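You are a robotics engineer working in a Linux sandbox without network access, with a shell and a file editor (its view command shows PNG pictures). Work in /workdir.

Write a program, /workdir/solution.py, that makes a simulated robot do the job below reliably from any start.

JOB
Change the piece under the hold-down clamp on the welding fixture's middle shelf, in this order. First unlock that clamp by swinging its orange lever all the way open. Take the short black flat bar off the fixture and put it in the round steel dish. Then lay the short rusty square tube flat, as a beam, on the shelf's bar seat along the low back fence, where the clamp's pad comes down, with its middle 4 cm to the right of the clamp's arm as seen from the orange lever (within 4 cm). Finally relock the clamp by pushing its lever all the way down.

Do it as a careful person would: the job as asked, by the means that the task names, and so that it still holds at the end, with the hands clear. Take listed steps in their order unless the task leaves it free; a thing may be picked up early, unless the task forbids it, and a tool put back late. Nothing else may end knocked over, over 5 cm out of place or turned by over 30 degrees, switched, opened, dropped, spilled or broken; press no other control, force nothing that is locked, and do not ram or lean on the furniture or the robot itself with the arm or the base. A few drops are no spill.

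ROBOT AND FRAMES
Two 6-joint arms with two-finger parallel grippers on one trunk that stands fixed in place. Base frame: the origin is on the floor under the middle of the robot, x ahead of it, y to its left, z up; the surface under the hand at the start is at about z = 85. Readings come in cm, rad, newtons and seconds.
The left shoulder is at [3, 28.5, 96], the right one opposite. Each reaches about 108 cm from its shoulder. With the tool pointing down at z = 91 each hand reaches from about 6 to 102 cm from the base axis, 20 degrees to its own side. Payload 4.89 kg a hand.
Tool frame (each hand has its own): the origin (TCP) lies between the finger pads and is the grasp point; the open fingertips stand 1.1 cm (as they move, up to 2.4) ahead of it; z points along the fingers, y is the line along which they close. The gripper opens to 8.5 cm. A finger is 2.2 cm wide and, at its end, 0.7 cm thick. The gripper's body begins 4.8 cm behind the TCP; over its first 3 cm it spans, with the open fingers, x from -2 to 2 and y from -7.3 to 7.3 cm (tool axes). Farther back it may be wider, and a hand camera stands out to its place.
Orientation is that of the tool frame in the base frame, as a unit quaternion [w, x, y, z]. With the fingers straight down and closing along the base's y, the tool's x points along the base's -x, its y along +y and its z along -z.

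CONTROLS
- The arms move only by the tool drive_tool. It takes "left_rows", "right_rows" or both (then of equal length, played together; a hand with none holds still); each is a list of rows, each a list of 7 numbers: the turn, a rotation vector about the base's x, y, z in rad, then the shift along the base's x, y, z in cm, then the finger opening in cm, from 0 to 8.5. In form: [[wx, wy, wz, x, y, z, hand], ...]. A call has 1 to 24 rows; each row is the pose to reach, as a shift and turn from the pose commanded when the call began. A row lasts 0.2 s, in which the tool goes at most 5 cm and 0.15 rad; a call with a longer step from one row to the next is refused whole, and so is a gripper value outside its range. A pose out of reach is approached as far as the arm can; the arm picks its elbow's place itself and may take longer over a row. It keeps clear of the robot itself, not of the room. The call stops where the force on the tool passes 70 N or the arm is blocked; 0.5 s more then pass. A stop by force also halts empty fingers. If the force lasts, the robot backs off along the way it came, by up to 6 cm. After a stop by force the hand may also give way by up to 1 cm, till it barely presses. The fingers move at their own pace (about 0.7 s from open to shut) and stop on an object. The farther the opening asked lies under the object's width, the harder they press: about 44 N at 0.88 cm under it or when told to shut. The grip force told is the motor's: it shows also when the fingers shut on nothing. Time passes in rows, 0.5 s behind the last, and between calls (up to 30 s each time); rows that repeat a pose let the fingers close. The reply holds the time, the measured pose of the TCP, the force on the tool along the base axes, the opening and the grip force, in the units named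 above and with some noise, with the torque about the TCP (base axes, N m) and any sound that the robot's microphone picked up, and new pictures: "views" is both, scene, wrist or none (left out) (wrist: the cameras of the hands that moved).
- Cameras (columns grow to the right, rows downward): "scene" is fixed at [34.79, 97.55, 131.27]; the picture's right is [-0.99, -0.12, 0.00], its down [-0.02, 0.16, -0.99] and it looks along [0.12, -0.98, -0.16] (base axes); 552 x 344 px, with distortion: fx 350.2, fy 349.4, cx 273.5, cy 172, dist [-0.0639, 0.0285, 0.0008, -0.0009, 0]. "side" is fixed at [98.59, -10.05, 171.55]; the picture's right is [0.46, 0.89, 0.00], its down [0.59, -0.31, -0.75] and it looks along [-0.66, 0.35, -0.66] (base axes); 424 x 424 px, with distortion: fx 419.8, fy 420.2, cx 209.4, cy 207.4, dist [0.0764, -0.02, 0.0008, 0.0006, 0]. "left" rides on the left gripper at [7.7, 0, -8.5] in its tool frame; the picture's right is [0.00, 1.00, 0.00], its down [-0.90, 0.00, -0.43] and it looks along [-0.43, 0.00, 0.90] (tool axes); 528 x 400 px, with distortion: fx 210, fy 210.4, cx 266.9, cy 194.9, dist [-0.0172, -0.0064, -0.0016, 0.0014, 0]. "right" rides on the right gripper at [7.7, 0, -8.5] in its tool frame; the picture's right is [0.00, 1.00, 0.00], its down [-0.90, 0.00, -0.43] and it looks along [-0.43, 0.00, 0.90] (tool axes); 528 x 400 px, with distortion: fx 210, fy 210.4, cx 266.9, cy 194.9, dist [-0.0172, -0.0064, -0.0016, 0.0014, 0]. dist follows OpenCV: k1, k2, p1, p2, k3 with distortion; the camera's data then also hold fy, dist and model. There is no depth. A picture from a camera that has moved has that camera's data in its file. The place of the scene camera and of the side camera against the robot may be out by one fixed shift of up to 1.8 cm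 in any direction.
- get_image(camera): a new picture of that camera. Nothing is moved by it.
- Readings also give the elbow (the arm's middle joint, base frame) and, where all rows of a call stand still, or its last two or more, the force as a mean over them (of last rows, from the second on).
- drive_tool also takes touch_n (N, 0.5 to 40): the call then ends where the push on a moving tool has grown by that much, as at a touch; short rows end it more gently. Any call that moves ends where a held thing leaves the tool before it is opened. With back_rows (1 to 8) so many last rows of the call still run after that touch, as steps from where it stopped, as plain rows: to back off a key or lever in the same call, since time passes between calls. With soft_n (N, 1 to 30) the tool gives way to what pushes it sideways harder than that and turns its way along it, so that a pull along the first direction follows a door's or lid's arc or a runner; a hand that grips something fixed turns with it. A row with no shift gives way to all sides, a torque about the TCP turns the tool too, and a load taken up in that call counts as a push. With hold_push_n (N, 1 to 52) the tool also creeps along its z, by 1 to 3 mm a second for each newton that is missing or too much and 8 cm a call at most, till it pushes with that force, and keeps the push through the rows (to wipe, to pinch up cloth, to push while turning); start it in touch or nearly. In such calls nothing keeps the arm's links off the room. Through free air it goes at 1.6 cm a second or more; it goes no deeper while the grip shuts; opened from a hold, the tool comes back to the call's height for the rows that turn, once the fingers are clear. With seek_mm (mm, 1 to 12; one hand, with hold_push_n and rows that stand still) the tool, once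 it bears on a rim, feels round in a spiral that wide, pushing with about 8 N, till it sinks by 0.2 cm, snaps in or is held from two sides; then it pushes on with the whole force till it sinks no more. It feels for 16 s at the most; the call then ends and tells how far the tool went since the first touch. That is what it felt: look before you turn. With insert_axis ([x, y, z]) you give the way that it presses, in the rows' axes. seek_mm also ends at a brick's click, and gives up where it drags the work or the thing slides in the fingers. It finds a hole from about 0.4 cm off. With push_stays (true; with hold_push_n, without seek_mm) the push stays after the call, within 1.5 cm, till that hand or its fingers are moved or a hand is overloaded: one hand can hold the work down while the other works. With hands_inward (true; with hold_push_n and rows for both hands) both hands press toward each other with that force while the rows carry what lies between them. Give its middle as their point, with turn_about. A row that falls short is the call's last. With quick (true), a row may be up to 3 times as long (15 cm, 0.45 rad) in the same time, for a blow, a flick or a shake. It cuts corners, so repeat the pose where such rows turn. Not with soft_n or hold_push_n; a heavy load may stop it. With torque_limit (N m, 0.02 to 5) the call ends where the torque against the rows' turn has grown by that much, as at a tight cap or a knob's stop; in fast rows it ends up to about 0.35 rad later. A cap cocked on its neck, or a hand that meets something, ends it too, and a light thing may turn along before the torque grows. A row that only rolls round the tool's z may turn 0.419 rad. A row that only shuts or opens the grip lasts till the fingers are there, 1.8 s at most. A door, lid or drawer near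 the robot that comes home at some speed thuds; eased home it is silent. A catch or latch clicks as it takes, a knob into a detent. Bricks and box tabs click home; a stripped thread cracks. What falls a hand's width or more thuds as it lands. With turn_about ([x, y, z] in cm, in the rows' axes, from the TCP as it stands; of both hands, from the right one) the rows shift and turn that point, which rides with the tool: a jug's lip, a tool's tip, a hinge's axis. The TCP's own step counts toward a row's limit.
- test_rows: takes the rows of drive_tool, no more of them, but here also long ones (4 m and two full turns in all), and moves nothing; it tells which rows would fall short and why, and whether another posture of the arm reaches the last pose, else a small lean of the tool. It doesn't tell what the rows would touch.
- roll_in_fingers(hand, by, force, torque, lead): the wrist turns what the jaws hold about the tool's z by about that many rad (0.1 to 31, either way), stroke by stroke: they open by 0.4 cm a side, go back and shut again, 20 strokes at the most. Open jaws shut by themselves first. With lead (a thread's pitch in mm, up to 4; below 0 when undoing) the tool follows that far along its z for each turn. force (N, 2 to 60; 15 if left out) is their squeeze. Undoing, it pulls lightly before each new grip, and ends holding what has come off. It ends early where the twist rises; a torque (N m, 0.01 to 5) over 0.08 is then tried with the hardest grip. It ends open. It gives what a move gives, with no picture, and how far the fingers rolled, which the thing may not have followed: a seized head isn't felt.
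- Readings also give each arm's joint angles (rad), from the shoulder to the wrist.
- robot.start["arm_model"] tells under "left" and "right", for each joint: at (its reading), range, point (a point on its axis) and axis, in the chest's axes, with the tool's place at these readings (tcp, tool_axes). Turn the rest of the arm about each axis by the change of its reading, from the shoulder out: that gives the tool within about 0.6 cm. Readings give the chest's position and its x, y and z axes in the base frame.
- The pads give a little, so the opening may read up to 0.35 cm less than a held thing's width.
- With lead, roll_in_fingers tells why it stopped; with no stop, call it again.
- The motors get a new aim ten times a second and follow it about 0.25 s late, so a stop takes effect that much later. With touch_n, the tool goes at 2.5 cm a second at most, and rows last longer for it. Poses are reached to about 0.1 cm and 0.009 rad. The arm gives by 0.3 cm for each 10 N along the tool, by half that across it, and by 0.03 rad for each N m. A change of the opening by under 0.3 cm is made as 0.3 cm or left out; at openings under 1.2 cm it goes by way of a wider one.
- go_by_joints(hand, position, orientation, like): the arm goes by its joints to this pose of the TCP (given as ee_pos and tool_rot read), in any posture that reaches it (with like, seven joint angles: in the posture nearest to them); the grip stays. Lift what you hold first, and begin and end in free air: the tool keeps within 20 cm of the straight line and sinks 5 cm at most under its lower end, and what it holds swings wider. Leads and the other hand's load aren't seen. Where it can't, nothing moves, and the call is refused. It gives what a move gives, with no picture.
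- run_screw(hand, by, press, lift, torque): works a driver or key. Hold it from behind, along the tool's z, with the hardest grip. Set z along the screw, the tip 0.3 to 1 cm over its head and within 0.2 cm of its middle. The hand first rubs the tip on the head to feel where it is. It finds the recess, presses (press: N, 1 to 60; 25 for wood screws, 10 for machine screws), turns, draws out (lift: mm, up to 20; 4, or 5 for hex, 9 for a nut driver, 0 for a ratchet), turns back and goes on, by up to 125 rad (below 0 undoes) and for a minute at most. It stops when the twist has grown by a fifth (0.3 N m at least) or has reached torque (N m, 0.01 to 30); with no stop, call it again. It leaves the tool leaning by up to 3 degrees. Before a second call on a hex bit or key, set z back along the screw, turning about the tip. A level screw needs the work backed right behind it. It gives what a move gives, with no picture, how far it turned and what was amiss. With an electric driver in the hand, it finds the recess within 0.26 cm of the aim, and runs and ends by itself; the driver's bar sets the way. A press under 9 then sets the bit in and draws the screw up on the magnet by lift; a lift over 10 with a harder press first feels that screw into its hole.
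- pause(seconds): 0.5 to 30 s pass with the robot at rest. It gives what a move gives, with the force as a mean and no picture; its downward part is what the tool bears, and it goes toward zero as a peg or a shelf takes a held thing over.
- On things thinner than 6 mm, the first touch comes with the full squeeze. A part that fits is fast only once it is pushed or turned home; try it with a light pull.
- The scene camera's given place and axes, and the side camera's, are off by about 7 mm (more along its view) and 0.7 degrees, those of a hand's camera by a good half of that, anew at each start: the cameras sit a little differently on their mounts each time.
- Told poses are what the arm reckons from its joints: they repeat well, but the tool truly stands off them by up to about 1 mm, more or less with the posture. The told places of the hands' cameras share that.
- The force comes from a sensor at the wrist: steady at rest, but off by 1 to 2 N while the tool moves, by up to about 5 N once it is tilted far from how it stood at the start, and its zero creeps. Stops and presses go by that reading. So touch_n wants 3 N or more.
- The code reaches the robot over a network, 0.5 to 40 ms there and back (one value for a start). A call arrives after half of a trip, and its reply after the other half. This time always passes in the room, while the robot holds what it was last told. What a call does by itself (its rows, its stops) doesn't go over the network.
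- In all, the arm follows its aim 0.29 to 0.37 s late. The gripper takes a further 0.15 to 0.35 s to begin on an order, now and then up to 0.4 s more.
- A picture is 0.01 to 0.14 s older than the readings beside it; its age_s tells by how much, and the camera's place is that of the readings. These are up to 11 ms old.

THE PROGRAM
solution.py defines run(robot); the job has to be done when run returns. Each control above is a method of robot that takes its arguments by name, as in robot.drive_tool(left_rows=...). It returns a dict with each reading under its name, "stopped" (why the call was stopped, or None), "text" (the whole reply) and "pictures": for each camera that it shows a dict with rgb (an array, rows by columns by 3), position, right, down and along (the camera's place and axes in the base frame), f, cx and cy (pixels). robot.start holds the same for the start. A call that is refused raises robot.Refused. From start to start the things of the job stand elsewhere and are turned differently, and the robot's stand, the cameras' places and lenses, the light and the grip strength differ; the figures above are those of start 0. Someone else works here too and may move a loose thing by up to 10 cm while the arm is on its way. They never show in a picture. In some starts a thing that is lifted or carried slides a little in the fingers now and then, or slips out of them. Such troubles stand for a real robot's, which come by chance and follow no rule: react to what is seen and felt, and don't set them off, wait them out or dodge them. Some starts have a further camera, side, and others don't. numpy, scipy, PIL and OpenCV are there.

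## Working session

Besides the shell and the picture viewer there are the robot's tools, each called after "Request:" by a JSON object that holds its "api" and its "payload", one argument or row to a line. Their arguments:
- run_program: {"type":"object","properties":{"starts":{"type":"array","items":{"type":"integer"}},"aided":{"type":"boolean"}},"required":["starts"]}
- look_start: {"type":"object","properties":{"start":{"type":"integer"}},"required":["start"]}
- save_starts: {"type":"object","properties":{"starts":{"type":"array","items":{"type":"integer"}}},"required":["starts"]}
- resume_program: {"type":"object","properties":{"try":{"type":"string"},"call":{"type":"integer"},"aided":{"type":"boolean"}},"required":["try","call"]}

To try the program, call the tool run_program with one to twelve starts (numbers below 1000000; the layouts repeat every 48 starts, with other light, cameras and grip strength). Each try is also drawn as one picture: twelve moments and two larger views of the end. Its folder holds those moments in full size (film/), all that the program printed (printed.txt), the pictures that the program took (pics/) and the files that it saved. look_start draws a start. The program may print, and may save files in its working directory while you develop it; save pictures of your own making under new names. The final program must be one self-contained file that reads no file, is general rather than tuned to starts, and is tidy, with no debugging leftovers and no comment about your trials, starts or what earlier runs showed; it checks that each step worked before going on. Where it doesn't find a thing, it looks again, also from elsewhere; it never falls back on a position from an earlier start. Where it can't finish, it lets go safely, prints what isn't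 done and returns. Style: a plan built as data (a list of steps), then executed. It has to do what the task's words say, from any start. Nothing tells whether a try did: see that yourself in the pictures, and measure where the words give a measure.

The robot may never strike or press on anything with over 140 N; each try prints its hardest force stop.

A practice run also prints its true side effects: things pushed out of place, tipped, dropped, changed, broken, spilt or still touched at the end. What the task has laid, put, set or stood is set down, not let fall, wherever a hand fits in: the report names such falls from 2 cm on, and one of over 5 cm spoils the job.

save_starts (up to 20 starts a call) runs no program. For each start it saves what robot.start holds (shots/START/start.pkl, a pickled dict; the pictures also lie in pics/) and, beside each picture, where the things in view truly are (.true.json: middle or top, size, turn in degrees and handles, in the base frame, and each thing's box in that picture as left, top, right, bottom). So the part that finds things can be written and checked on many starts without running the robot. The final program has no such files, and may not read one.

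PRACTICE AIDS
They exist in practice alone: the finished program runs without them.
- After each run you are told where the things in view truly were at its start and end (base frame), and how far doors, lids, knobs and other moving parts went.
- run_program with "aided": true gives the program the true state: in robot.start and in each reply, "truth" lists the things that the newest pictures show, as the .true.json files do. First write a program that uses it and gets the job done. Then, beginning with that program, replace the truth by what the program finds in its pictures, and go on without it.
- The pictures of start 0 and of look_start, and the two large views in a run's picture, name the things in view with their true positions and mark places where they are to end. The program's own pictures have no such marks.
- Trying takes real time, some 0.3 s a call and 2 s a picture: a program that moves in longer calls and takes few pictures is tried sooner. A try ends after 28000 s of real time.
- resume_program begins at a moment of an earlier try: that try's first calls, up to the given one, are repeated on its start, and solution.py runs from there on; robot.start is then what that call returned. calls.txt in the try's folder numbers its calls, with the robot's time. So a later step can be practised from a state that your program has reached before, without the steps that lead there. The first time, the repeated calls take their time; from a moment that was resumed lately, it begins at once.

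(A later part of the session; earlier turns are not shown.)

```bash
cd /workdir && cat dev/parts/b_arm.py
```

```text
# ------------------------------------------------------------------ the arm

HOME = np.array([33.0, 48.0, 134.0])        # where the left hand waits; the right one opposite
FINGER_HALF_WIDTH = 1.1
STANCE_WEIGHTS = np.array([1, 1, 1, 20, 20, 10])    # the way in cm for a unit step of each part of a stance


def finger_reach(opening):
    """How far the fingertips stand ahead of the TCP; they swing on links 5.7 cm long."""
    return np.sqrt(5.7 ** 2 - (opening / 2 - 0.55) ** 2) - 3.27


def hand_balls(opening, fingers=True):
    """Balls (x, y, z, radius in the tool frame) that cover the hand and its camera."""
    half, tip = opening / 2, finger_reach(opening)
    balls = [(0, 0, -10.5, 3.9), (0, 0, -13.5, 3.9), (0, 0, -6.5, 2.3), (8.3, 0, -9.6, 2.3),
             (5.3, 0, -11, 1.3), (-4.1, 0, -8.8, 1.3), (-4.1, 0, -10.6, 1.3)]
    for side in (-1, 1):
        balls += [(0, side * 2.6, -6.5, 2.0), (0, side * (4.2 + 0.3 * half), -6.3, 1.8)]
        if fingers:
            balls += [(0, side * (half + 1.5), tip - 5.0, 1.6)]
            balls += [(x, side * (half + 0.35), tip - z, 0.35)
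                      for x in (-0.8, 0, 0.8) for z in (0.3, 1.1, 1.9, 2.7, 3.5)]
    return np.array(balls, float)


def piece_balls(piece):
    """Balls that cover a piece."""
    length, width, height = piece.size
    spots = [(x, y, 0) for x in np.linspace(-1, 1, 7) * (length - height) / 2
             for y in {(width - height) / 2, (height - width) / 2}]
    return np.column_stack([apply(piece.pose, spots), np.full(len(spots), 0.65 * height)])


class Linkage:
    """One arm's kinematics, with the elbow up; the right arm is the left one's mirror image.

    A stance is the TCP's x, y and z with the wrist's pitch, bend and roll.  Between two stances
    the TCP goes straight and the wrist stays within its range.
    """

    SPARE_REACH, SPARE_TURN = 0.35, 0.1
    INNER_BALLS = 28        # the balls of the shoulder, the upper arm and the forearm come first

    def __init__(self, start, side):
        model = start["arm_model"][side]
        points, joints = np.array(model["point"]), [0, 1, 3, 4, 5, 6]
        across = np.array(model["axis"][1])

        def planar(first, second):
            return np.linalg.norm(np.cross(points[second] - points[first], across))

        self.sign = np.array([1.0, 1.0 if side == "left" else -1.0, 1.0])
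        self.base = points[0] + start["chest position"]
        self.upper, self.fore = planar(1, 3), planar(3, 4)
        self.offset = abs((points[5] - points[0]) @ across)
        self.link = abs((points[6] - points[5]) @ model["axis"][5])
        self.tool = abs((model["tcp"] - points[5]) @ model["axis"][6])
        self.limits = np.array(model["range"])[joints]
        self.limits[4] = np.radians([14, 166])      # clear of the wrist's singular postures

    def joints(self, poses, spare=1.0):
        """Joint angles for a stack of tool poses; NaN where they leave less than that much to spare."""
        x, z = poses[:, :3, 0] * self.sign, poses[:, :3, 2] * self.sign
        wrist = (poses[:, :3, 3] - self.base) * self.sign - self.tool * z
        with np.errstate(invalid="ignore"):
            out = np.sqrt(wrist[:, 0] ** 2 + wrist[:, 1] ** 2 - self.offset ** 2)
        swing = np.arctan2(wrist[:, 1], wrist[:, 0]) + np.arctan2(self.offset, out)
        cos, sin = np.cos(swing), np.sin(swing)
        pitch = np.arctan2(z[:, 0] * cos + z[:, 1] * sin, -z[:, 2])
        link = np.column_stack([cos * np.cos(pitch), sin * np.cos(pitch), np.sin(pitch)])
        out, up = out - self.link * np.cos(pitch), wrist[:, 2] - self.link * np.sin(pitch)
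        span = np.hypot(out, up)
        elbow = np.arccos(np.clip((span ** 2 - self.upper ** 2 - self.fore ** 2)
                                  / (2 * self.upper * self.fore), -1, 1))
        shoulder = np.arctan2(out, up) - np.arctan2(self.fore * np.sin(elbow),
                                                    self.upper + self.fore * np.cos(elbow))
        angles = np.column_stack([
            -swing, shoulder, elbow, pitch + shoulder + elbow,
            np.arccos(np.clip(z[:, 0] * sin - z[:, 1] * cos, -1, 1)),
            np.arctan2(np.sum(np.cross(link, x) * z, axis=1), -np.sum(link * x, axis=1))])
        left = np.minimum(angles - self.limits[:, 0], self.limits[:, 1] - angles).min(axis=1) / self.SPARE_TURN
        left = np.minimum(left, (self.upper + self.fore - span) / self.SPARE_REACH)
        angles[~(np.minimum(left, (out + self.link * np.cos(pitch)) / 12) > spare)] = np.nan
        return angles

    def stances(self, poses):
        angles = self.joints(poses, -np.inf)
        return np.column_stack([poses[:, :3, 3], angles[:, 3] - angles[:, 1] - angles[:, 2], angles[:, 4:]])

    def poses(self, stances):
        x, y, _ = ((stances[:, :3] - self.base) * self.sign).T
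        aside = (self.offset + self.tool * np.cos(stances[:, 4])) / np.hypot(x, y)
        swing = np.arctan2(y, x) + np.arcsin(np.clip(aside, -1, 1))
        poses = self.posture(np.column_stack([-swing, 0 * x, 0 * x, stances[:, 3:]]))[0]
        poses[:, :3, 3] = stances[:, :3]
        return poses

    def posture(self, angles):
        """For a stack of joint angles: the tool poses, and balls that cover the links."""
        swing, shoulder, elbow, wrist_1, wrist_2, roll = (angles[:, [k]] for k in range(6))
        up = np.array([0.0, 0.0, 1.0])
        out = np.hstack([np.cos(swing), -np.sin(swing), 0 * swing])
        inward = np.cross(out, up)
        pitch = wrist_1 - shoulder - elbow
        link = np.cos(pitch) * out + np.sin(pitch) * up
        z = np.sin(wrist_2) * (np.sin(pitch) * out - np.cos(pitch) * up) + np.cos(wrist_2) * inward
        x = -np.cos(roll) * link + np.sin(roll) * np.cross(z, link)
        knee = self.upper * (np.sin(shoulder) * out + np.cos(shoulder) * up)
        end = knee + self.fore * (np.sin(shoulder + elbow) * out + np.cos(shoulder + elbow) * up)
        cuff = end + self.offset * inward
        wrist = cuff + self.link * link
        rods = [(0 * out, 13.8 * inward, 6.2, 3), (13.8 * inward, knee + 13.8 * inward, 5.3, 8),
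                (knee + 14.7 * inward, knee + 2.7 * inward, 5.7, 3),
                (knee + 0.7 * inward, end + 0.09 * (end - knee) + 0.7 * inward, 4.0, 14),
                (end - 1.3 * inward, cuff, 4.2, 6), (cuff - link, wrist + link, 4.2, 5),
                (wrist - 2 * z, wrist + 8 * z, 4.2, 5)]
        centres = np.stack([a + (b - a) * s for a, b, _, n in rods for s in np.linspace(0, 1, n)], axis=1)
        radii = np.concatenate([np.full(n, radius) for _, _, radius, n in rods])
        poses = np.tile(np.eye(4), (len(angles), 1, 1))
        poses[:, :3, 0], poses[:, :3, 2] = x * self.sign, z * self.sign
        poses[:, :3, 1] = np.cross(poses[:, :3, 2], poses[:, :3, 0])
        poses[:, :3, 3] = self.base + (wrist + self.tool * z) * self.sign
        return poses, self.base + centres * self.sign, radii


class Arm:
    """Drives one arm and keeps its readings."""

    def __init__(self, robot, side):
        self.robot, self.side = robot, side
        self.linkage = Linkage(robot.start, side)
        self.mount = np.eye(4)      # correction of the camera's pose, found by calibration
        self.table_tone = np.array([4.5, 0.06])     # how bright and how red the table is to that camera
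        self.load = None            # the piece held, with its pose in the tool frame
        self.home = shift(*HOME * self.linkage.sign) @ DOWN
        self.read(robot.start)
        self.aim, self.opening = self.pose, min(self.width, 8.5)

    def read(self, reply):
        w, x, y, z = reply[self.side + "_tool_rot"]
        self.pose = shift(*reply[self.side + "_ee_pos"])
        self.pose[:3, :3] = Rotation.from_quat([x, y, z, w]).as_matrix()
        self.width = reply[self.side + "_grip_width"]

    def play(self, poses, **options):
        """One call through the poses; tells why it was stopped, or None."""
        rows = [[*Rotation.from_matrix(pose[:3, :3] @ self.aim[:3, :3].T).as_rotvec().tolist(),
                 *(pose[:3, 3] - self.aim[:3, 3]).tolist(), float(self.opening)] for pose in poses]
        try:
            reply = self.robot.drive_tool(**{self.side + "_rows": rows}, **options)
        except self.robot.Refused as refusal:
            raise Trouble(f"a move was refused: {refusal}") from refusal
        self.read(reply)
        self.aim = self.pose if reply["stopped"] else poses[-1]
        return reply["stopped"]

    @staticmethod
    def effort(curve):
        """Shares of a curve of poses, and the way in cm up to each; a turn counts as way too."""
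        shares = np.linspace(0, 1, 41)
        poses = curve(shares)
        distance, angle = gap(poses[:-1], poses[1:])
        return shares, np.concatenate([[0], np.cumsum(np.maximum(distance, angle / 1.9) + 1e-6)])

    def sweep(self, curve, pace):
        """Through free air along curve(shares), easing in and out, at most pace cm a row."""
        shares, way = self.effort(curve)
        calls = int(way[-1] / pace // 15) + 1
        count = int(np.ceil(1.5 * way[-1] / pace / calls))
        time = np.arange(1, count + 1) / count
        for call in range(calls):
            poses = list(curve(np.interp((call + time * time * (3 - 2 * time)) / calls * way[-1], way, shares)))
            stopped = self.play(poses + poses[-1:])
            if stopped:
                raise Trouble(f"the {self.side} arm was held up: {stopped}")
        if gap(self.pose, self.aim)[0] > 0.25:
            self.play([self.aim] * 4)
        if gap(self.pose, self.aim)[0] > 1.0:
            self.aim = self.pose
            raise Trouble(f"the {self.side} arm fell short of its aim")

    def glide(self, target, pace=2.5):
        start = self.aim
        self.sweep(lambda shares: between(start, target, shares), pace)

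    def feel_along(self, curve, newtons, pace):
        """Along a short curve in one call, unless something is touched; tells whether it was."""
        count = int(np.clip(np.ceil(self.effort(curve)[1][-1] / pace), 2, 22))
        poses = list(curve(np.arange(1, count + 1) / count))
        return bool(self.play(poses + poses[-1:] * 2, touch_n=newtons))

    def feel(self, target, newtons=6.0, pace=0.5):
        start = self.aim
        return self.feel_along(lambda shares: between(start, target, shares), newtons, pace)

    def set_fingers(self, opening):
        widening, self.opening = opening > self.opening, opening
        self.play([self.aim])
        self.play([self.aim] * 3)
        if widening:        # on letting go the robot stays where it stands
            self.aim = self.pose

    def look(self):
        picture = self.robot.get_image(camera=self.side)["pictures"][self.side]
        return View(picture, self)


# ------------------------------------------------------------------ keeping clear

def box_distance(points, boxes):
    """From each point to the nearest of the boxes; negative inside one."""
    boxes = np.asarray(boxes, np.float32).reshape(-1, 3, 2)
    points = points.astype(np.float32)[..., None, :]
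    outside = np.maximum(boxes[..., 0] - points, points - boxes[..., 1])
    distance = np.linalg.norm(np.maximum(outside, 0), axis=-1) + np.minimum(outside.max(axis=-1), 0)
    return distance.min(axis=-1)


def ball_distance(points, balls):
    """From each point to the nearest of the balls."""
    distances = cdist(points.reshape(-1, 3), balls[:, :3]) - balls[:, 3]
    return distances.min(axis=1, initial=100.0).reshape(points.shape[:-1])


def grow_trees(ends, advance, lowest, rounds):
    """A way between two stances, from trees grown out of both until they meet; or None."""
    random = np.random.default_rng(0)
    trees = [[[end]] for end in ends]       # each tree is a list of the ways from its root

    def grow(tree, aim):
        way = tree[np.linalg.norm((np.array([way[-1] for way in tree]) - aim) * STANCE_WEIGHTS, axis=1).argmin()]
        end = advance(way[-1], aim)
        if not np.allclose(end, way[-1]):
            way = way + [end]
            tree.append(way)
        return way

    for count in range(rounds):
        side = count % 2
        aim = ends[0] + random.uniform(size=2).repeat(3) * (ends[1] - ends[0])
        aim += random.normal(size=6) * min(5 + count / 10, 14) / STANCE_WEIGHTS
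        aim[0] = max(aim[0], lowest)
        first = grow(trees[side], aim if count else ends[1])
        second = grow(trees[1 - side], first[-1])
        if np.allclose(first[-1], second[-1]):
            return (first + second[-2::-1])[::-1 if side else 1]
    return None


def shorten(way, advance):
    """Leaves out the corners of a way that can be spared, and draws the others in."""
    for share in (0.5, 0.5, 0.25):
        index = 1
        while index < len(way) - 1:
            before, corner, after = way[index - 1:index + 2]
            drawn_in = corner + share * ((before + after) / 2 - corner)
            if np.allclose(advance(before, after), after):
                del way[index]
                continue
            if np.allclose(advance(before, drawn_in), drawn_in) and np.allclose(advance(drawn_in, after), after):
                way[index] = drawn_in
            index += 1
    return way


class Room:
    """What stands around the arms, and ways between it.  One arm works while the other is home."""

    MARGIN = 3.0

    def __init__(self, arms):
        self.arms = arms
        self.clamp = None           # the clamp's frame
        self.lever = LEVER_SHUT     # the lever's angle; None while it is not known
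        self.dish = None            # the pose of the dish's foot
        self.pieces = {}            # the pieces that lie somewhere, by name

    def local(self, pose):
        return relative(self.clamp, pose)

    def on_shelf(self, pose):
        return self.local(pose)[2, 3] > SHELF_TOP - 3

    def in_dish(self, pose):
        return self.dish is not None and gap(pose, self.dish @ shift(z=DISH_SEAT_Z))[0] < 2.8

    def clamp_boxes(self):
        return ((SHUT_CLAMP_BOXES if self.lever != LEVER_OPEN else [])
                + (OPEN_CLAMP_BOXES if self.lever != LEVER_SHUT else []))

    def boxes(self):
        return FIXTURE_BOXES + self.clamp_boxes()

    def fixture_distance(self, points, boxes=None):
        return box_distance(apply(np.linalg.inv(self.clamp), points), boxes or self.boxes())

    def loose_balls(self, skip=None):
        balls = [piece_balls(piece) for piece in self.pieces.values() if piece.name != skip]
        if self.dish is not None:
            ring = np.linspace(0, 2 * np.pi, 40, endpoint=False)
            for radius, height in ((DISH_FLOOR + 0.6, 1.2), (DISH_FLOOR + 0.8, 2.4), (DISH_RIM, DISH_HEIGHT - 0.4)):
                spots = np.column_stack([np.cos(ring), np.sin(ring), 0 * ring]) * radius + [0, 0, height]
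                balls.append(np.column_stack([apply(self.dish, spots), np.full(len(ring), 0.5)]))
        return np.vstack(balls + [np.empty((0, 4))])

    def waiting_balls(self, arm):
        """Balls round the other arm as it stands at home."""
        other = self.arms[arm is self.arms[0]]
        _, centres, radii = other.linkage.posture(other.linkage.joints(other.home[None]))
        hand = hand_balls(8.5)
        return np.column_stack([np.vstack([centres[0], apply(other.home, hand[:, :3])]),
                                np.concatenate([radii, hand[:, 3]]) + 2])

    def clearance(self, arm, angles, opening=None, load=None, fingers=True, skip=None, boxes=None):
        """For each set of joint angles the least free space round the arm; -100 if out of reach."""
        result, valid = np.full(len(angles), -100.0), ~np.isnan(angles).any(axis=1)
        if not valid.any():
            return result
        poses, links, link_radii = arm.linkage.posture(angles[valid])
        carried = hand_balls(max(arm.width, arm.opening) if opening is None else opening, fingers)
        if load is not None:
            carried = np.vstack([carried, piece_balls(load)])
        hand, inner = apply(poses, carried[:, :3]), Linkage.INNER_BALLS
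        own = np.linalg.norm(hand[:, :, None] - links[:, None, :inner], axis=-1) - link_radii[:inner]
        points, radii = np.hstack([links, hand])[:, 3:], np.concatenate([link_radii, carried[:, 3]])[3:]
        free = np.minimum(box_distance(points, MAST_BOXES),
                          ball_distance(points, np.vstack([self.loose_balls(skip), self.waiting_balls(arm)])))
        if self.clamp is not None:
            free = np.minimum(free, self.fixture_distance(points, boxes))
        result[valid] = np.minimum((free - radii).min(axis=1), (own.min(axis=2) - carried[:, 3]).min(axis=1) + 1.0)
        return result

    def free_at(self, arm, poses, **hand):
        return self.clearance(arm, arm.linkage.joints(np.asarray(poses)), **hand)

    def free_along(self, arm, poses, **hand):
        """The least clearance on straight ways through the tool poses."""
        way = [poses[0][None]] + [between(a, b, np.linspace(0, 1, int(gap(a, b)[0] / 2.0) + 2)[1:])
                                  for a, b in zip(poses, poses[1:])]
        angles = arm.linkage.joints(np.concatenate(way))
        if np.isnan(angles).any() or np.abs(np.diff(angles, axis=0)).max(initial=0) > 1.0:
            return -100.0
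        return self.clearance(arm, angles, **hand).min()

    def route(self, arm, target):
        """The stances of a free way from where the arm is to the target, or None.

        A piece is carried no nearer to the table's edge than it is at either end of its way.
        """
        linkage, poses = arm.linkage, np.array([arm.aim, target])
        ends = linkage.stances(poses)
        at_ends = self.clearance(arm, linkage.joints(poses, -np.inf), load=arm.load)

        def advance(first, last):
            """The last free stance on the straight way between two."""
            way = np.linspace(first, last, int(np.linalg.norm((last - first) * STANCE_WEIGHTS) / 2.5) + 2)[1:]
            away = np.linalg.norm((way[:, None] - ends) * STANCE_WEIGHTS, axis=-1)
            needed = np.minimum(margin, (at_ends - 0.3 + 0.1 * np.maximum(away - 3, 0)).min(axis=1))
            angles = linkage.joints(linkage.poses(way), spare=0.3)
            for begin in range(0, len(way), 10):
                free = self.clearance(arm, angles[begin:begin + 10], load=arm.load) > needed[begin:begin + 10]
                if not free.all():
                    return np.vstack([first, way])[begin + free.argmin()]
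            return last

        if not at_ends[1] > 0:
            return None
        for margin, back, rounds in ((self.MARGIN, 0, 200), (self.MARGIN / 2, 0, 200), (self.MARGIN / 2, 15, 600)):
            way = grow_trees(ends, advance, ends[:, 0].min() - back if arm.load else 0, rounds)
            if way is not None:
                return shorten(way, advance)
        return None

    def travel(self, arm, target):
        """Moves the hand through free air to the target, once the other arm is home."""
        other = self.arms[arm is self.arms[0]]
        arm.aim = arm.pose
        way = self.route(arm, target)
        if way is None:
            raise NoWay(f"there is no free way for the {arm.side} arm")
        if target is not arm.home and gap(other.pose, other.home)[0] > 2:
            self.travel(other, other.home)
        for a, b in zip(way, way[1:]):
            arm.sweep(lambda shares: arm.linkage.poses(a + shares[:, None] * (b - a)), 3.0 if arm.load else 4.0)
```

```bash
cd /workdir && cat dev/parts/c_view.py dev/parts/c_vision.py
```

```text
# ------------------------------------------------------------------ pictures

def finger_hulls(opening):
    """Corner points (tool frame) of convex shapes that cover what the hand's camera sees of the hand."""
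    half, tip = opening / 2, finger_reach(opening)
    pad = [(1.1, half, tip), (1.1, half + 0.8, tip), (1.1, half, tip - 4.0), (1.1, half + 1.2, tip - 4.0)]
    links = [(1.4, half, tip - 3.7), (1.4, half + 2.0, tip - 3.7), (2.0, half + 1.4, tip - 4.6),
             (1.4, half + 4.0, tip - 5.4), (1.4, half + 4.0, -8.5), (2.0, 0.5, -6.4), (2.0, 0.5, -8.5)]
    body = [(3.0, 0.0, -6.0), (3.0, 2.0, -6.0), (3.8, 3.0, -8.5), (3.8, 0.0, -8.5)]
    return [np.array([(x * ahead, y * side, z) for x, y, z in shape for ahead in (-1, 1)])
            for shape in (pad, links, body) for side in (-1, 1)]


class View:
    """One picture, with its camera's pose and, for a hand's camera, the hand that took it."""

    def __init__(self, picture, arm=None):
        self.rgb = np.asarray(picture["rgb"], np.float32)
        self.told = shift(*picture["position"])
        axes = np.array([picture["right"], picture["down"], picture["along"]], float).T
        self.told[:3, :3] = Rotation.from_matrix(axes).as_matrix()
        self.focus = np.array([picture["f"], picture.get("fy", picture["f"])], float)
        self.centre = np.array([picture["cx"], picture["cy"]], float)
        self.dist = np.array(picture.get("dist", np.zeros(5)), float)
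        self.arm = arm
        self.shade = cv2.GaussianBlur(np.log(self.rgb + 20), (0, 0), 0.7)     # differences in it are contrasts
        self.slopes = np.dstack([np.gradient(self.shade, axis=axis) for axis in (1, 0)])
        self.tone = cv2.GaussianBlur(self.shade @ np.float32([[2, 6], [2, -3], [2, -3]]) / 6, (0, 0), 1.2)
        self.clear = np.pad(np.ones(np.subtract(self.rgb.shape[:2], 4), np.float32), 2)
        if arm is not None:
            self.tool = arm.pose
            for hull in finger_hulls(arm.width):
                self.clear[ndimage.binary_dilation(self.outline(apply(self.tool, hull)), iterations=2)] = 0

    @property
    def pose(self):
        return self.told if self.arm is None else self.told @ self.arm.mount

    def project(self, points):
        """The pixels (column, row) at which points appear."""
        pose = self.pose
        local = (np.asarray(points, float) - pose[:3, 3]) @ pose[:3, :3]
        depth = np.maximum(local[..., 2], 0.05)
        x, y = local[..., 0] / depth, local[..., 1] / depth
        k1, k2, p1, p2, k3 = self.dist
        square = np.minimum(x * x + y * y, 3.0)
        gain = 1 + square * (k1 + square * (k2 + square * k3)) + 2 * (p1 * y + p2 * x).clip(-0.01, 0.01)
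        return np.stack([x * gain + p2 * square, y * gain + p1 * square], axis=-1) * self.focus + self.centre

    def on_level(self, pixels, height):
        """The points at that height which the pixels show."""
        pose = self.pose
        flat = cv2.undistortPoints(((pixels - self.centre) / self.focus).reshape(-1, 1, 2), np.eye(3), self.dist)
        rays = np.column_stack([flat[:, 0], np.ones(len(flat))]) @ pose[:3, :3].T
        return pose[:3, 3] + rays * (height - pose[2, 3]) / rays[:, 2:]

    def outline(self, points):
        """The mask of the pixels that a convex body with these corners covers."""
        pixels = self.project(points).clip(-2000, 2000).astype(np.float32)
        hull = np.round(16 * cv2.convexHull(pixels)).astype(np.int32)
        return cv2.fillConvexPoly(np.zeros(self.rgb.shape[:2], np.uint8), hull, 1, shift=4).astype(bool)

    def without(self, frame, boxes):
        """This view with the pixels left out that boxes in a frame cover."""
        view, camera = copy.copy(self), self.pose
        for box in boxes:
            points = apply(frame, list(itertools.product(*(np.linspace(*span, 9) for span in np.reshape(box, (3, 2))))))
            ahead = (points - camera[:3, 3]) @ camera[:3, 2] > 0.4 * np.linalg.norm(points - camera[:3, 3], axis=1)
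            if ahead.any():
                view.clear = view.clear * ~self.outline(points[ahead])
        return view

    @staticmethod
    def sample(image, pixels):
        """An image's values at pixels; zero outside the picture."""
        flat = np.resize(pixels.astype(np.float32), (pixels.size // 2000 + 1, 1000, 2))
        values = cv2.remap(image, flat, None, cv2.INTER_LINEAR).reshape(-1, *image.shape[2:])
        return values[:pixels.size // 2].reshape(pixels.shape[:-1] + image.shape[2:])

    def plan(self, frame, xs, ys):
        """The picture's shade on a grid in a frame's xy plane, and where that can be seen."""
        pixels = self.project(apply(frame, np.stack(np.meshgrid(xs, ys, [0.0], indexing="ij"), axis=-1)[:, :, 0]))
        return self.sample(self.shade, pixels), self.sample(self.clear, pixels)

    def orange(self):
        """The mask of the pixels that have a lever handle's colour."""
        red, green, blue = np.moveaxis(self.rgb, -1, 0)
        return (red > 2 * blue + 15) & (red > 1.5 * green) & (green > blue) & (red > 85) & (self.clear > 0)


# ------------------------------------------------------------------ finding the fixture

Blob = namedtuple("Blob", "view pixel match")


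def handle_outline(view, clamp, angle=LEVER_SHUT):
    """The pixels that the orange handle covers; its edges are well rounded."""
    half = HANDLE_SIZE / 2
    points = [sign * (half - 0.4 * (1 - face)) for face in np.eye(3) for sign in itertools.product((-1, 1), repeat=3)]
    return view.outline(apply(clamp @ turn("y", angle) @ shift(*HANDLE_MIDDLE), points))


def overlap(first, second):
    return np.count_nonzero(first & second) / max(np.count_nonzero(first | second), 1)


def clamp_behind(view, pixel):
    """The clamp's frame if its shut handle is what shows at that pixel."""
    point = view.on_level(pixel[None], TABLE_Z - TABLE_TOP + HANDLE_MIDDLE[2])[0]
    return shift(*point - HANDLE_MIDDLE)


def handle_blobs(view):
    """The orange patches in a picture that have the shape of the shut handle."""
    labels, _ = ndimage.label(view.orange())
    blobs = []
    for label in np.flatnonzero(np.bincount(labels.ravel()) > 20)[1:]:
        patch = labels == label
        pixel = np.argwhere(patch).mean(axis=0)[::-1]
        blobs.append(Blob(view, pixel, overlap(patch, handle_outline(view, clamp_behind(view, pixel)))))
    return [blob for blob in blobs if blob.match > 0.45]


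def spot_clamp(views):
    """The clamp's frame, roughly, from where at least two pictures show its handle; or None."""
    blobs = [blob for view in views for blob in handle_blobs(view)]

    def errors(clamp, group):
        middle = apply(clamp, [HANDLE_MIDDLE])[0]
        return np.array([(blob.view.project(middle) - blob.pixel) / blob.view.focus for blob in group])

    guesses = [clamp_behind(blob.view, blob.pixel) for blob in blobs]
    groups = [[blob for blob, error in zip(blobs, errors(guess, blobs)) if np.hypot(*error) < 0.06]
              for guess in guesses]
    support = [sum(blob.match for blob in group) for group in groups]
    if max(support, default=0) < 1.45:
        return None
    best = np.argmax(support)
    fit = least_squares(lambda place: errors(shift(*place) @ guesses[best], groups[best]).ravel(), [0.0, 0.0])
    return shift(*fit.x) @ guesses[best]


def table_holes(view, clamp):
    """The pixels of the middles of the holes in the table's free front part."""
    step = 0.125
    xs, ys = np.arange(TABLE_FRONT + 0.5, PLATE_FRONT - 1.5, step), np.arange(TABLE_RIGHT, TABLE_LEFT, step)
    table = clamp @ shift(z=TABLE_TOP)
    shade, seen = view.plan(table, xs, ys)
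    along_x, along_y = np.gradient(shade.mean(axis=-1), step)
    lines = (along_x + 1j * along_y) ** 2 / (along_x ** 2 + along_y ** 2 + 0.3 ** 2)    # which way edges run
    offsets = np.add.outer(np.arange(-10, 11), 1j * np.arange(-10, 11)) * step
    ring = np.exp(2j * np.angle(offsets) - ((np.abs(offsets) - HOLE_RADIUS) / 0.15) ** 2)
    ring /= np.abs(ring).sum()
    roundness = cv2.filter2D(lines.real, -1, ring.real) + cv2.filter2D(lines.imag, -1, ring.imag)
    roundness *= ndimage.minimum_filter(seen, 21) > 0.99
    peaks = np.argwhere((roundness > 0.35) & (roundness == ndimage.maximum_filter(roundness, 21)))
    rows, columns = np.clip(peaks, 1, np.array(roundness.shape) - 2).T

    def summit(down, right):
        before, after = roundness[rows - down, columns - right], roundness[rows + down, columns + right]
        return step * (after - before) / (4 * roundness[rows, columns] - 2 * before - 2 * after + 1e-6)

    return view.project(apply(table, np.column_stack([xs[rows] + summit(1, 0), ys[columns] + summit(0, 1), 0 * rows])))


def calibrate(views, clamp):
    """Corrects the mounts of the hands' cameras until the table's holes show on a true grid.

    Returns the clamp's frame, turned square to that grid.
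    """
    arms = list({view.arm.side: view.arm for view in views}.values())
    holes = [table_holes(view, clamp) for view in views]
    if sum(len(pixels) for pixels in holes) < 60:
        raise Trouble("too few of the table's holes can be seen")
    points = np.vstack([view.on_level(pixels, TABLE_Z) for view, pixels in zip(views, holes) if len(pixels)])

    def phases(yaw):
        return np.exp(2j * np.pi * apply(turn("z", -yaw), points)[:, :2] / HOLE_PITCH).mean(axis=0)

    yaw = max(np.arange(-20, 20.1, 0.25), key=lambda yaw: np.abs(phases(yaw)).sum())
    grid = turn("z", yaw) @ shift(*np.angle(phases(yaw)) * HOLE_PITCH / (2 * np.pi), TABLE_Z)
    nodes = np.round(apply(np.linalg.inv(grid), points) / HOLE_PITCH) * HOLE_PITCH
    nodes = np.split(nodes, np.cumsum([len(pixels) for pixels in holes])[:-1])

    def errors(values):
        for arm, change in zip(arms, values[3:].reshape(-1, 6)):
            arm.mount = shift(*change[:3]) @ turn("xyz", change[3:])
        frame = grid @ shift(*values[:2]) @ turn("z", values[2])
        return np.concatenate([(view.project(apply(frame, spots)) - pixels).ravel()
                               for view, spots, pixels in zip(views, nodes, holes)] + [0.3 * values[3:]])

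    fit = least_squares(errors, np.zeros(3 + 6 * len(arms)), loss="cauchy", f_scale=0.4)
    DEBUG.update(fit=fit, holes=holes, grid=grid @ shift(*fit.x[:2]) @ turn("z", fit.x[2]))
    if np.median(np.abs(errors(fit.x))) > 0.6:
        raise Trouble("the table's holes do not show on a grid")
    for arm in arms:
        arm.table_tone = np.median(np.vstack([
            view.sample(view.tone, view.project(apply(grid, spots + (2.5, 0, 0)))[None])[0]
            for view, spots in zip(views, nodes) if view.arm is arm and len(spots)] or [arm.table_tone]), axis=0)
    return shift(*clamp[:3, 3]) @ turn("z", yaw + fit.x[2])
DEBUG = {}


# ------------------------------------------------------------------ fitting shapes to edges

FAINT_EDGE = 0.05       # a slope of a picture's shade, per pixel, that counts as half an edge
LEVEL = np.array([0.2, 0.2, 0, 0, 0, 2.0])      # the spread of the search for a thing on a known level


def stretches(*points):
    """A line through points, cut into stretches (n x 2 x 3) about 3 cm long."""
    cuts = [np.linspace(a, b, max(round(np.linalg.norm(np.subtract(b, a)) / 3), 1) + 1)
            for a, b in zip(points, points[1:])]
    return np.array([line[index:index + 2] for line in cuts for index in range(len(line) - 1)])


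def edge_strength(view, poses, lines):
    """For each pose and stretch: how clearly an edge runs there, and how well it can be seen, both up to 1."""
    ends = view.project(apply(poses, lines.reshape(-1, 3))).astype(np.float32).reshape(len(poses), -1, 2, 2)
    run = ends[:, :, 1:] - ends[:, :, :1]
    pixels = ends[:, :, :1] + np.linspace(0.08, 0.92, 8, dtype=np.float32)[:, None] * run
    length = np.linalg.norm(run, axis=-1, keepdims=True)
    slopes, seen = view.sample(view.slopes, pixels), view.sample(view.clear, pixels)
    across = (slopes[..., :3] * run[..., 1:] - slopes[..., 3:] * run[..., :1]) / (length + 1e-3)
    across *= (seen / (np.linalg.norm(slopes, axis=-1) + FAINT_EDGE))[..., None]
    return (np.linalg.norm(across.sum(axis=2), axis=-1) / (seen.sum(axis=2) + 1e-3),
            seen.mean(axis=2) * np.minimum(length[..., 0, 0] / 10, 1))


def match(views, poses, lines, weigh=lambda cameras: 1.0):
    """For each pose, how well the pictures bear out a shape's edges; weigh(cameras) tells which count."""
    if len(poses) > 2000:
        return np.concatenate([match(views, part, lines, weigh) for part in np.array_split(poses, len(poses) // 1000)])
    total, count, least = np.zeros(len(poses)), 0.0, 1.0
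    for view in views:
        strength, seen = edge_strength(view, poses, lines)
        weights = weigh(apply(np.linalg.inv(poses), view.pose[None, :3, 3])[:, 0]) * np.ones_like(seen)
        total += (strength * seen * weights).sum(axis=1)
        count += (seen * np.maximum(weights, 0)).sum(axis=1)
        least = np.maximum(least, 0.7 * np.maximum(weights, 0).sum(axis=1))
    return total / np.maximum(count, least)


def climb(score, pose, spread, frame=None):
    """The best-scoring pose near a given one, and its score.

    spread tells how far to look along and round the axes of frame (the base's, at the pose).
    """
    random = np.random.default_rng(0)
    frame = shift(*pose[:3, 3]) if frame is None else frame
    for scale in 0.75 ** np.arange(10):
        steps = np.vstack([np.zeros(6), random.normal(size=(30 * np.count_nonzero(spread), 6)) * spread * scale])
        nudges = np.tile(np.eye(4), (len(steps), 1, 1))
        nudges[:, :3, :3] = Rotation.from_rotvec(steps[:, 3:], degrees=True).as_matrix()
        nudges[:, :3, 3] = steps[:, :3]
        poses = frame @ nudges @ relative(frame, pose)
        scores = score(poses)
        pose = poses[scores.argmax()]
    return pose, scores.max()


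def lattice(frame, area, steps, yaws=(0,)):
    """Poses all over an area (x from, x to, y from, y to) of a frame's xy plane."""
    low, high = np.reshape(area, (2, 2)).T
    reach = np.linalg.norm(high - low) / 2
    grid = np.stack(np.meshgrid(*(np.arange(-reach, reach, step) for step in steps), [0.0]), axis=-1).reshape(-1, 3)
    stacks = []
    for yaw in yaws:
        points = apply(shift(*(low + high) / 2) @ turn("z", yaw), grid)
        points = points[((points[:, :2] > low) & (points[:, :2] < high)).all(axis=1)]
        stacks.append(np.tile(frame @ turn("z", yaw), (len(points), 1, 1)))
        stacks[-1][:, :3, 3] = apply(frame, points)
    return np.concatenate(stacks)


def best_apart(poses, scores, count):
    """The best-scoring poses, leaving out those close to a better one."""
    poses, chosen = poses[np.argsort(-scores)[:200 * count]], []
    while len(poses) and len(chosen) < count:
        chosen.append(poses[0])
        poses = poses[(gap(poses, poses[0])[0] > 1.0) | (np.abs(poses[:, :3, 0] @ poses[0, :3, 0]) < 0.985)]
    return chosen


# ------------------------------------------------------------------ finding the loose things

TONES = {BAR.name: (-0.35, -0.07), TUBE.name: (-0.05, 0.06)}    # brightness and redness, against the table's
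TONE_SPREAD = np.array([0.3, 0.04])
CLEAR, FAINT = 0.35, 0.24       # the score of a sighting that leaves no doubt, and the least that may be true

Sighting = namedtuple("Sighting", "score piece")


def box_edges(views, size):
    """The function that scores poses of a box by its edges, which must not run on past its ends."""
    lines, faces, worth = [], [], []
    for axis, signs in itertools.product(range(3), itertools.product((-1, 1), repeat=2)):
        face, way = np.insert(signs, axis, 0), np.eye(3)[axis]
        middle, half = face * size / 2, size[axis] / 2
        beyond = [(-half - 3, -half - 0.5, -0.5), (half + 0.5, half + 3, -0.5)]
        spans = [(-half, half, 1.5)] if axis else [(-half, half, 1.0), *beyond]
        for first, last, weight in spans:
            for line in stretches(middle + first * way, middle + last * way):
                lines.append(line)
                faces.append(face)
                worth.append(weight)

    def weigh(cameras):
        facing = (cameras[:, None] * np.array(faces) > size / 2).sum(axis=-1)
        return np.array([0.0, 1.0, 0.6])[facing] * worth

    return lambda poses: match(views, poses, np.array(lines), weigh)


def likeness(views, poses, piece):
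    """For each pose, how much of the top face has the piece's colour."""
    length, width, height = piece.size
    spots = [(x * (length / 2 - 0.6), y * (width / 2 - 0.5), height / 2)
             for x in np.linspace(-1, 1, 9) for y in (-1, 1)]
    total, count = np.zeros(len(poses)), 1.0
    for view in views:
        pixels = view.project(apply(poses, spots))
        errors = (view.sample(view.tone, pixels) - view.arm.table_tone - TONES[piece.name]) / TONE_SPREAD
        seen = view.sample(view.clear, pixels)
        total, count = total + (seen * np.exp(-0.5 * (errors ** 2).sum(axis=-1))).sum(axis=1), count + seen.sum(axis=1)
    return total / count


def tipped(poses, size, clamp):
    """Level poses on the base plate, tipped down to the table where their middle is out over its edge."""
    edge = clamp @ shift(PLATE_FRONT, 0, PLATE_TOP)
    local = relative(edge, poses)
    overhang = np.abs(local[:, 0, :2]) @ size[:2] / 2 - local[:, 0, 3]
    angles = np.arcsin((PLATE_TOP - TABLE_TOP) / np.maximum(overhang, 2.5)) * (local[:, 0, 3] < 0)
    tips = np.tile(np.eye(4), (len(poses), 1, 1))
    tips[:, :3, :3] = Rotation.from_rotvec(np.outer(angles, (0, -1, 0))).as_matrix()
    return edge @ tips @ local


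def find_box(views, piece, clamp, floor, area):
    """The likeliest poses, with their scores, of a piece that lies on a floor with its middle in an area."""
    _, width, height = piece.size
    edges = box_edges(views, piece.size)

    def lie(poses):
        return tipped(poses, piece.size, clamp) if floor == PLATE_TOP else poses

    def score(poses):
        return edges(lie(poses)) * np.sqrt(likeness(views, lie(poses), piece))

    sides = np.vstack([stretches((-4.5, y, height / 2), (4.5, y, height / 2)) for y in (-width / 2, width / 2)])
    poses = lattice(clamp @ shift(z=floor + height / 2), area, (2.5, 0.3), range(0, 180, 4))
    alike = likeness(views, lie(poses), piece) if len(poses) else np.empty(0)
    poses, alike = poses[alike > 0.3], alike[alike > 0.3]
    if not len(poses):
        return []
    rough = best_apart(poses, match(views, lie(poses), sides) * np.sqrt(alike), 60)
    slid = np.array([pose @ shift(x) for pose in rough for x in np.arange(-4, 4.1, 0.25)])
    found = [climb(score, pose, LEVEL) for pose in best_apart(slid, score(slid), 6)]
    return [(best, lie(pose[None])[0]) for pose, best in found]


def places(room):
    """Where a piece may lie: the height of its underside and the area of its middle, in the clamp's frame."""
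    found = [(SHELF_TOP, (SHELF_FRONT, FENCE_FACE - 0.4, SHELF_RIGHT - 0.5, SHELF_LEFT)),
             (TABLE_TOP, (TABLE_FRONT + 2, PLATE_FRONT - 0.5, TABLE_RIGHT + 2, TABLE_LEFT)),
             (PLATE_TOP, (PLATE_FRONT - 6, 14, -30, 30))]
    if room.dish is not None:
        x, y, z = room.local(room.dish)[:3, 3]
        found.append((z + DISH_SEAT_Z - 0.4, (x - 1.5, x + 1.5, y - 1.5, y + 1.5)))
    return found


def can_lie(piece, floor, room):
    """Whether a piece that seems to lie on a floor can really do so."""
    xs = apply(np.linalg.inv(room.clamp), corners(piece))[:, 0]
    if floor == TABLE_TOP:
        return (xs.mean() > TABLE_FRONT + 2 and xs.max() < PLATE_FRONT + 0.6
                and (room.dish is None or gap(piece.pose, room.dish)[0] > DISH_RIM))
    return floor != PLATE_TOP or xs.max() > PLATE_FRONT - 0.3


def sightings(views, piece, room, reach=None):
    """Where the piece may lie now, within reach of where it was or anywhere."""
    length, width, height = piece.size
    sizes = {0: piece.size, 90: np.array([length, height, width])} if width > height else {0: piece.size}
    near = None if reach is None else room.local(piece.pose)[:3, 3]
    found = []
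    for (floor, area), (roll, size) in itertools.product(places(room), sizes.items()):
        if reach is not None:
            area = np.clip(np.reshape(area, (2, 2)), near[:2, None] - reach, near[:2, None] + reach)
            if abs(near[2] - floor) > 8 or np.ptp(area, axis=1).min() < 0.5:
                continue
        clutter = SHELF_CLUTTER + room.clamp_boxes() if floor == SHELF_TOP else LOW_CLUTTER
        box, bare = piece._replace(size=size), [view.without(room.clamp, clutter) for view in views]
        found += [Sighting(score - 0.03 * bool(roll), piece._replace(pose=pose @ turn("x", roll)))
                  for score, pose in find_box(bare, box, room.clamp, floor, area)
                  if can_lie(box._replace(pose=pose), floor, room)]
    DEBUG["piece"] = sorted([(s, p.pose) for s, p in found], key=lambda entry: -entry[0])
    return found


def likeliest(found):
    return max(found, key=lambda seen: seen.score, default=Sighting(0.0, None))


def find_piece(views, piece, room, reach=None):
    """The likeliest sighting of a piece; if it is looked for near where it was, with the same end and side up."""
    score, seen = likeliest(sightings(views, piece, room, reach))
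    if seen is not None and reach is not None:
        rolls = range(0, 360, 180 if piece.size[1] > piece.size[2] else 90)
        alike = [seen.pose @ turn("z", end) @ turn("x", roll) for end in (0, 180) for roll in rolls]
        seen = seen._replace(pose=min(alike, key=lambda pose: gap(pose, piece.pose)[1]))
    return Sighting(score, seen)


def fit_held(view, load):
    """The piece in the hand as it lies now: it may be off along its length, or turned between the fingers."""
    edges, meant = box_edges([view], load.size), view.tool @ load.pose

    def score(poses):
        """Of poses that look alike, the one nearest to the meant grip is believed."""
        slide = np.abs(relative(poses, view.tool) - np.linalg.inv(load.pose))[:, :3, 3]
        return edges(poses) - slide @ (0.06, 0.2, 0.2) - 0.005 * gap(poses, meant)[1]

    turned = [view.tool @ turn("y", angle) @ shift(z=z) @ load.pose
              for angle in range(-18, 19, 2) for z in (-0.2, 0, 0.2)]
    poses = np.array([pose @ shift(x) for pose in turned for x in np.arange(-4, 4.01, 0.1)])
    pose, _ = climb(score, poses[score(poses).argmax()], np.array([0.1, 0.07, 0.1, 0, 1.0, 0]), view.tool)
    DEBUG["held"] = score(pose[None])[0], score(meant[None])[0]
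    pose = relative(view.tool, pose)
    return load._replace(pose=shift(y=load.pose[1, 3] - pose[1, 3]) @ pose)


def find_dish(views, room):
    """The pose of the dish's foot, near where it was if that is known; or None."""
    ring = np.array([(np.cos(angle), np.sin(angle), 0) for angle in np.linspace(0, 2 * np.pi, 25)])
    rim = np.vstack([stretches(*ring * (DISH_RIM + side) + (0, 0, DISH_HEIGHT - 0.1)) for side in (-0.3, 0.2)])

    def score(poses):
        return match(views, poses, rim)

    area = np.array([(TABLE_FRONT + 2, PLATE_FRONT - 6), (TABLE_RIGHT, TABLE_LEFT)])
    if room.dish is not None:
        area[1] = room.local(room.dish)[1, 3] + np.array([-11, 11])
    poses = lattice(room.clamp @ shift(z=TABLE_TOP), area, (0.35, 0.35))
    found = [climb(score, pose, LEVEL * (1, 1, 0, 0, 0, 0)) for pose in best_apart(poses, score(poses), 3)]
    DEBUG["dish"] = found
    pose, best = max(found, key=lambda entry: entry[1])
    unmoved = room.dish is not None and gap(pose, room.dish)[0] < 1.0
    return pose if best > (0.3 if unmoved else 0.45) else None


def fit_lever(views, clamp):
    """The lever's angle, which is that of a stop if it is close to one; None if the handle does not show."""
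    angles = np.arange(LEVER_SHUT - 5, LEVER_OPEN + 6, 0.5)
    scores = np.zeros(len(angles))
    for view in views:
        outlines = [handle_outline(view, clamp, angle) & (view.clear > 0) for angle in angles]
        orange = view.orange() & ndimage.binary_dilation(np.any(outlines, axis=0), iterations=3)
        scores = np.maximum(scores, [overlap(orange, outline) * (outline.sum() > 300) for outline in outlines])
    angle = angles[scores.argmax()]
    DEBUG["lever"] = scores.max(), angle
    if scores.max() < 0.65:
        return None
    return LEVER_SHUT if angle < LEVER_SHUT + 3.2 else LEVER_OPEN if angle > LEVER_OPEN - 3.2 else angle


def fit_clamp(views, rough):
    """The clamp's frame, from the edges of the shelf, of the clamp's foot and of the fence; or None."""
    def level(z, *points):
        return stretches(*[(x, y, z) for x, y in points])

    lines = np.vstack([
        level(SHELF_TOP, (6, SHELF_RIGHT), (SHELF_FRONT, SHELF_RIGHT), (SHELF_FRONT, -2.5)),
        level(SHELF_TOP + 0.3, (2.85, -0.8), (2.85, -2.4), (-5.1, -2.4), (-5.1, -0.6)),
        level(FENCE_TOP, (FENCE_FACE, FENCE_RIGHT), (FENCE_FACE, 1.0))])

    def score(poses):
        return match(views, poses, lines)

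    poses = lattice(rough, (-2.5, 2.5, -2.5, 2.5), (0.1, 0.1))
    clamp, best = climb(score, poses[score(poses).argmax()], LEVEL * (0.3, 0.3, 0, 0, 0, 0))
    DEBUG["clamp"] = best, np.sort(score(poses[gap(poses, clamp)[0] > 0.45]))[-1]
    return clamp if best > 0.5 else None
```

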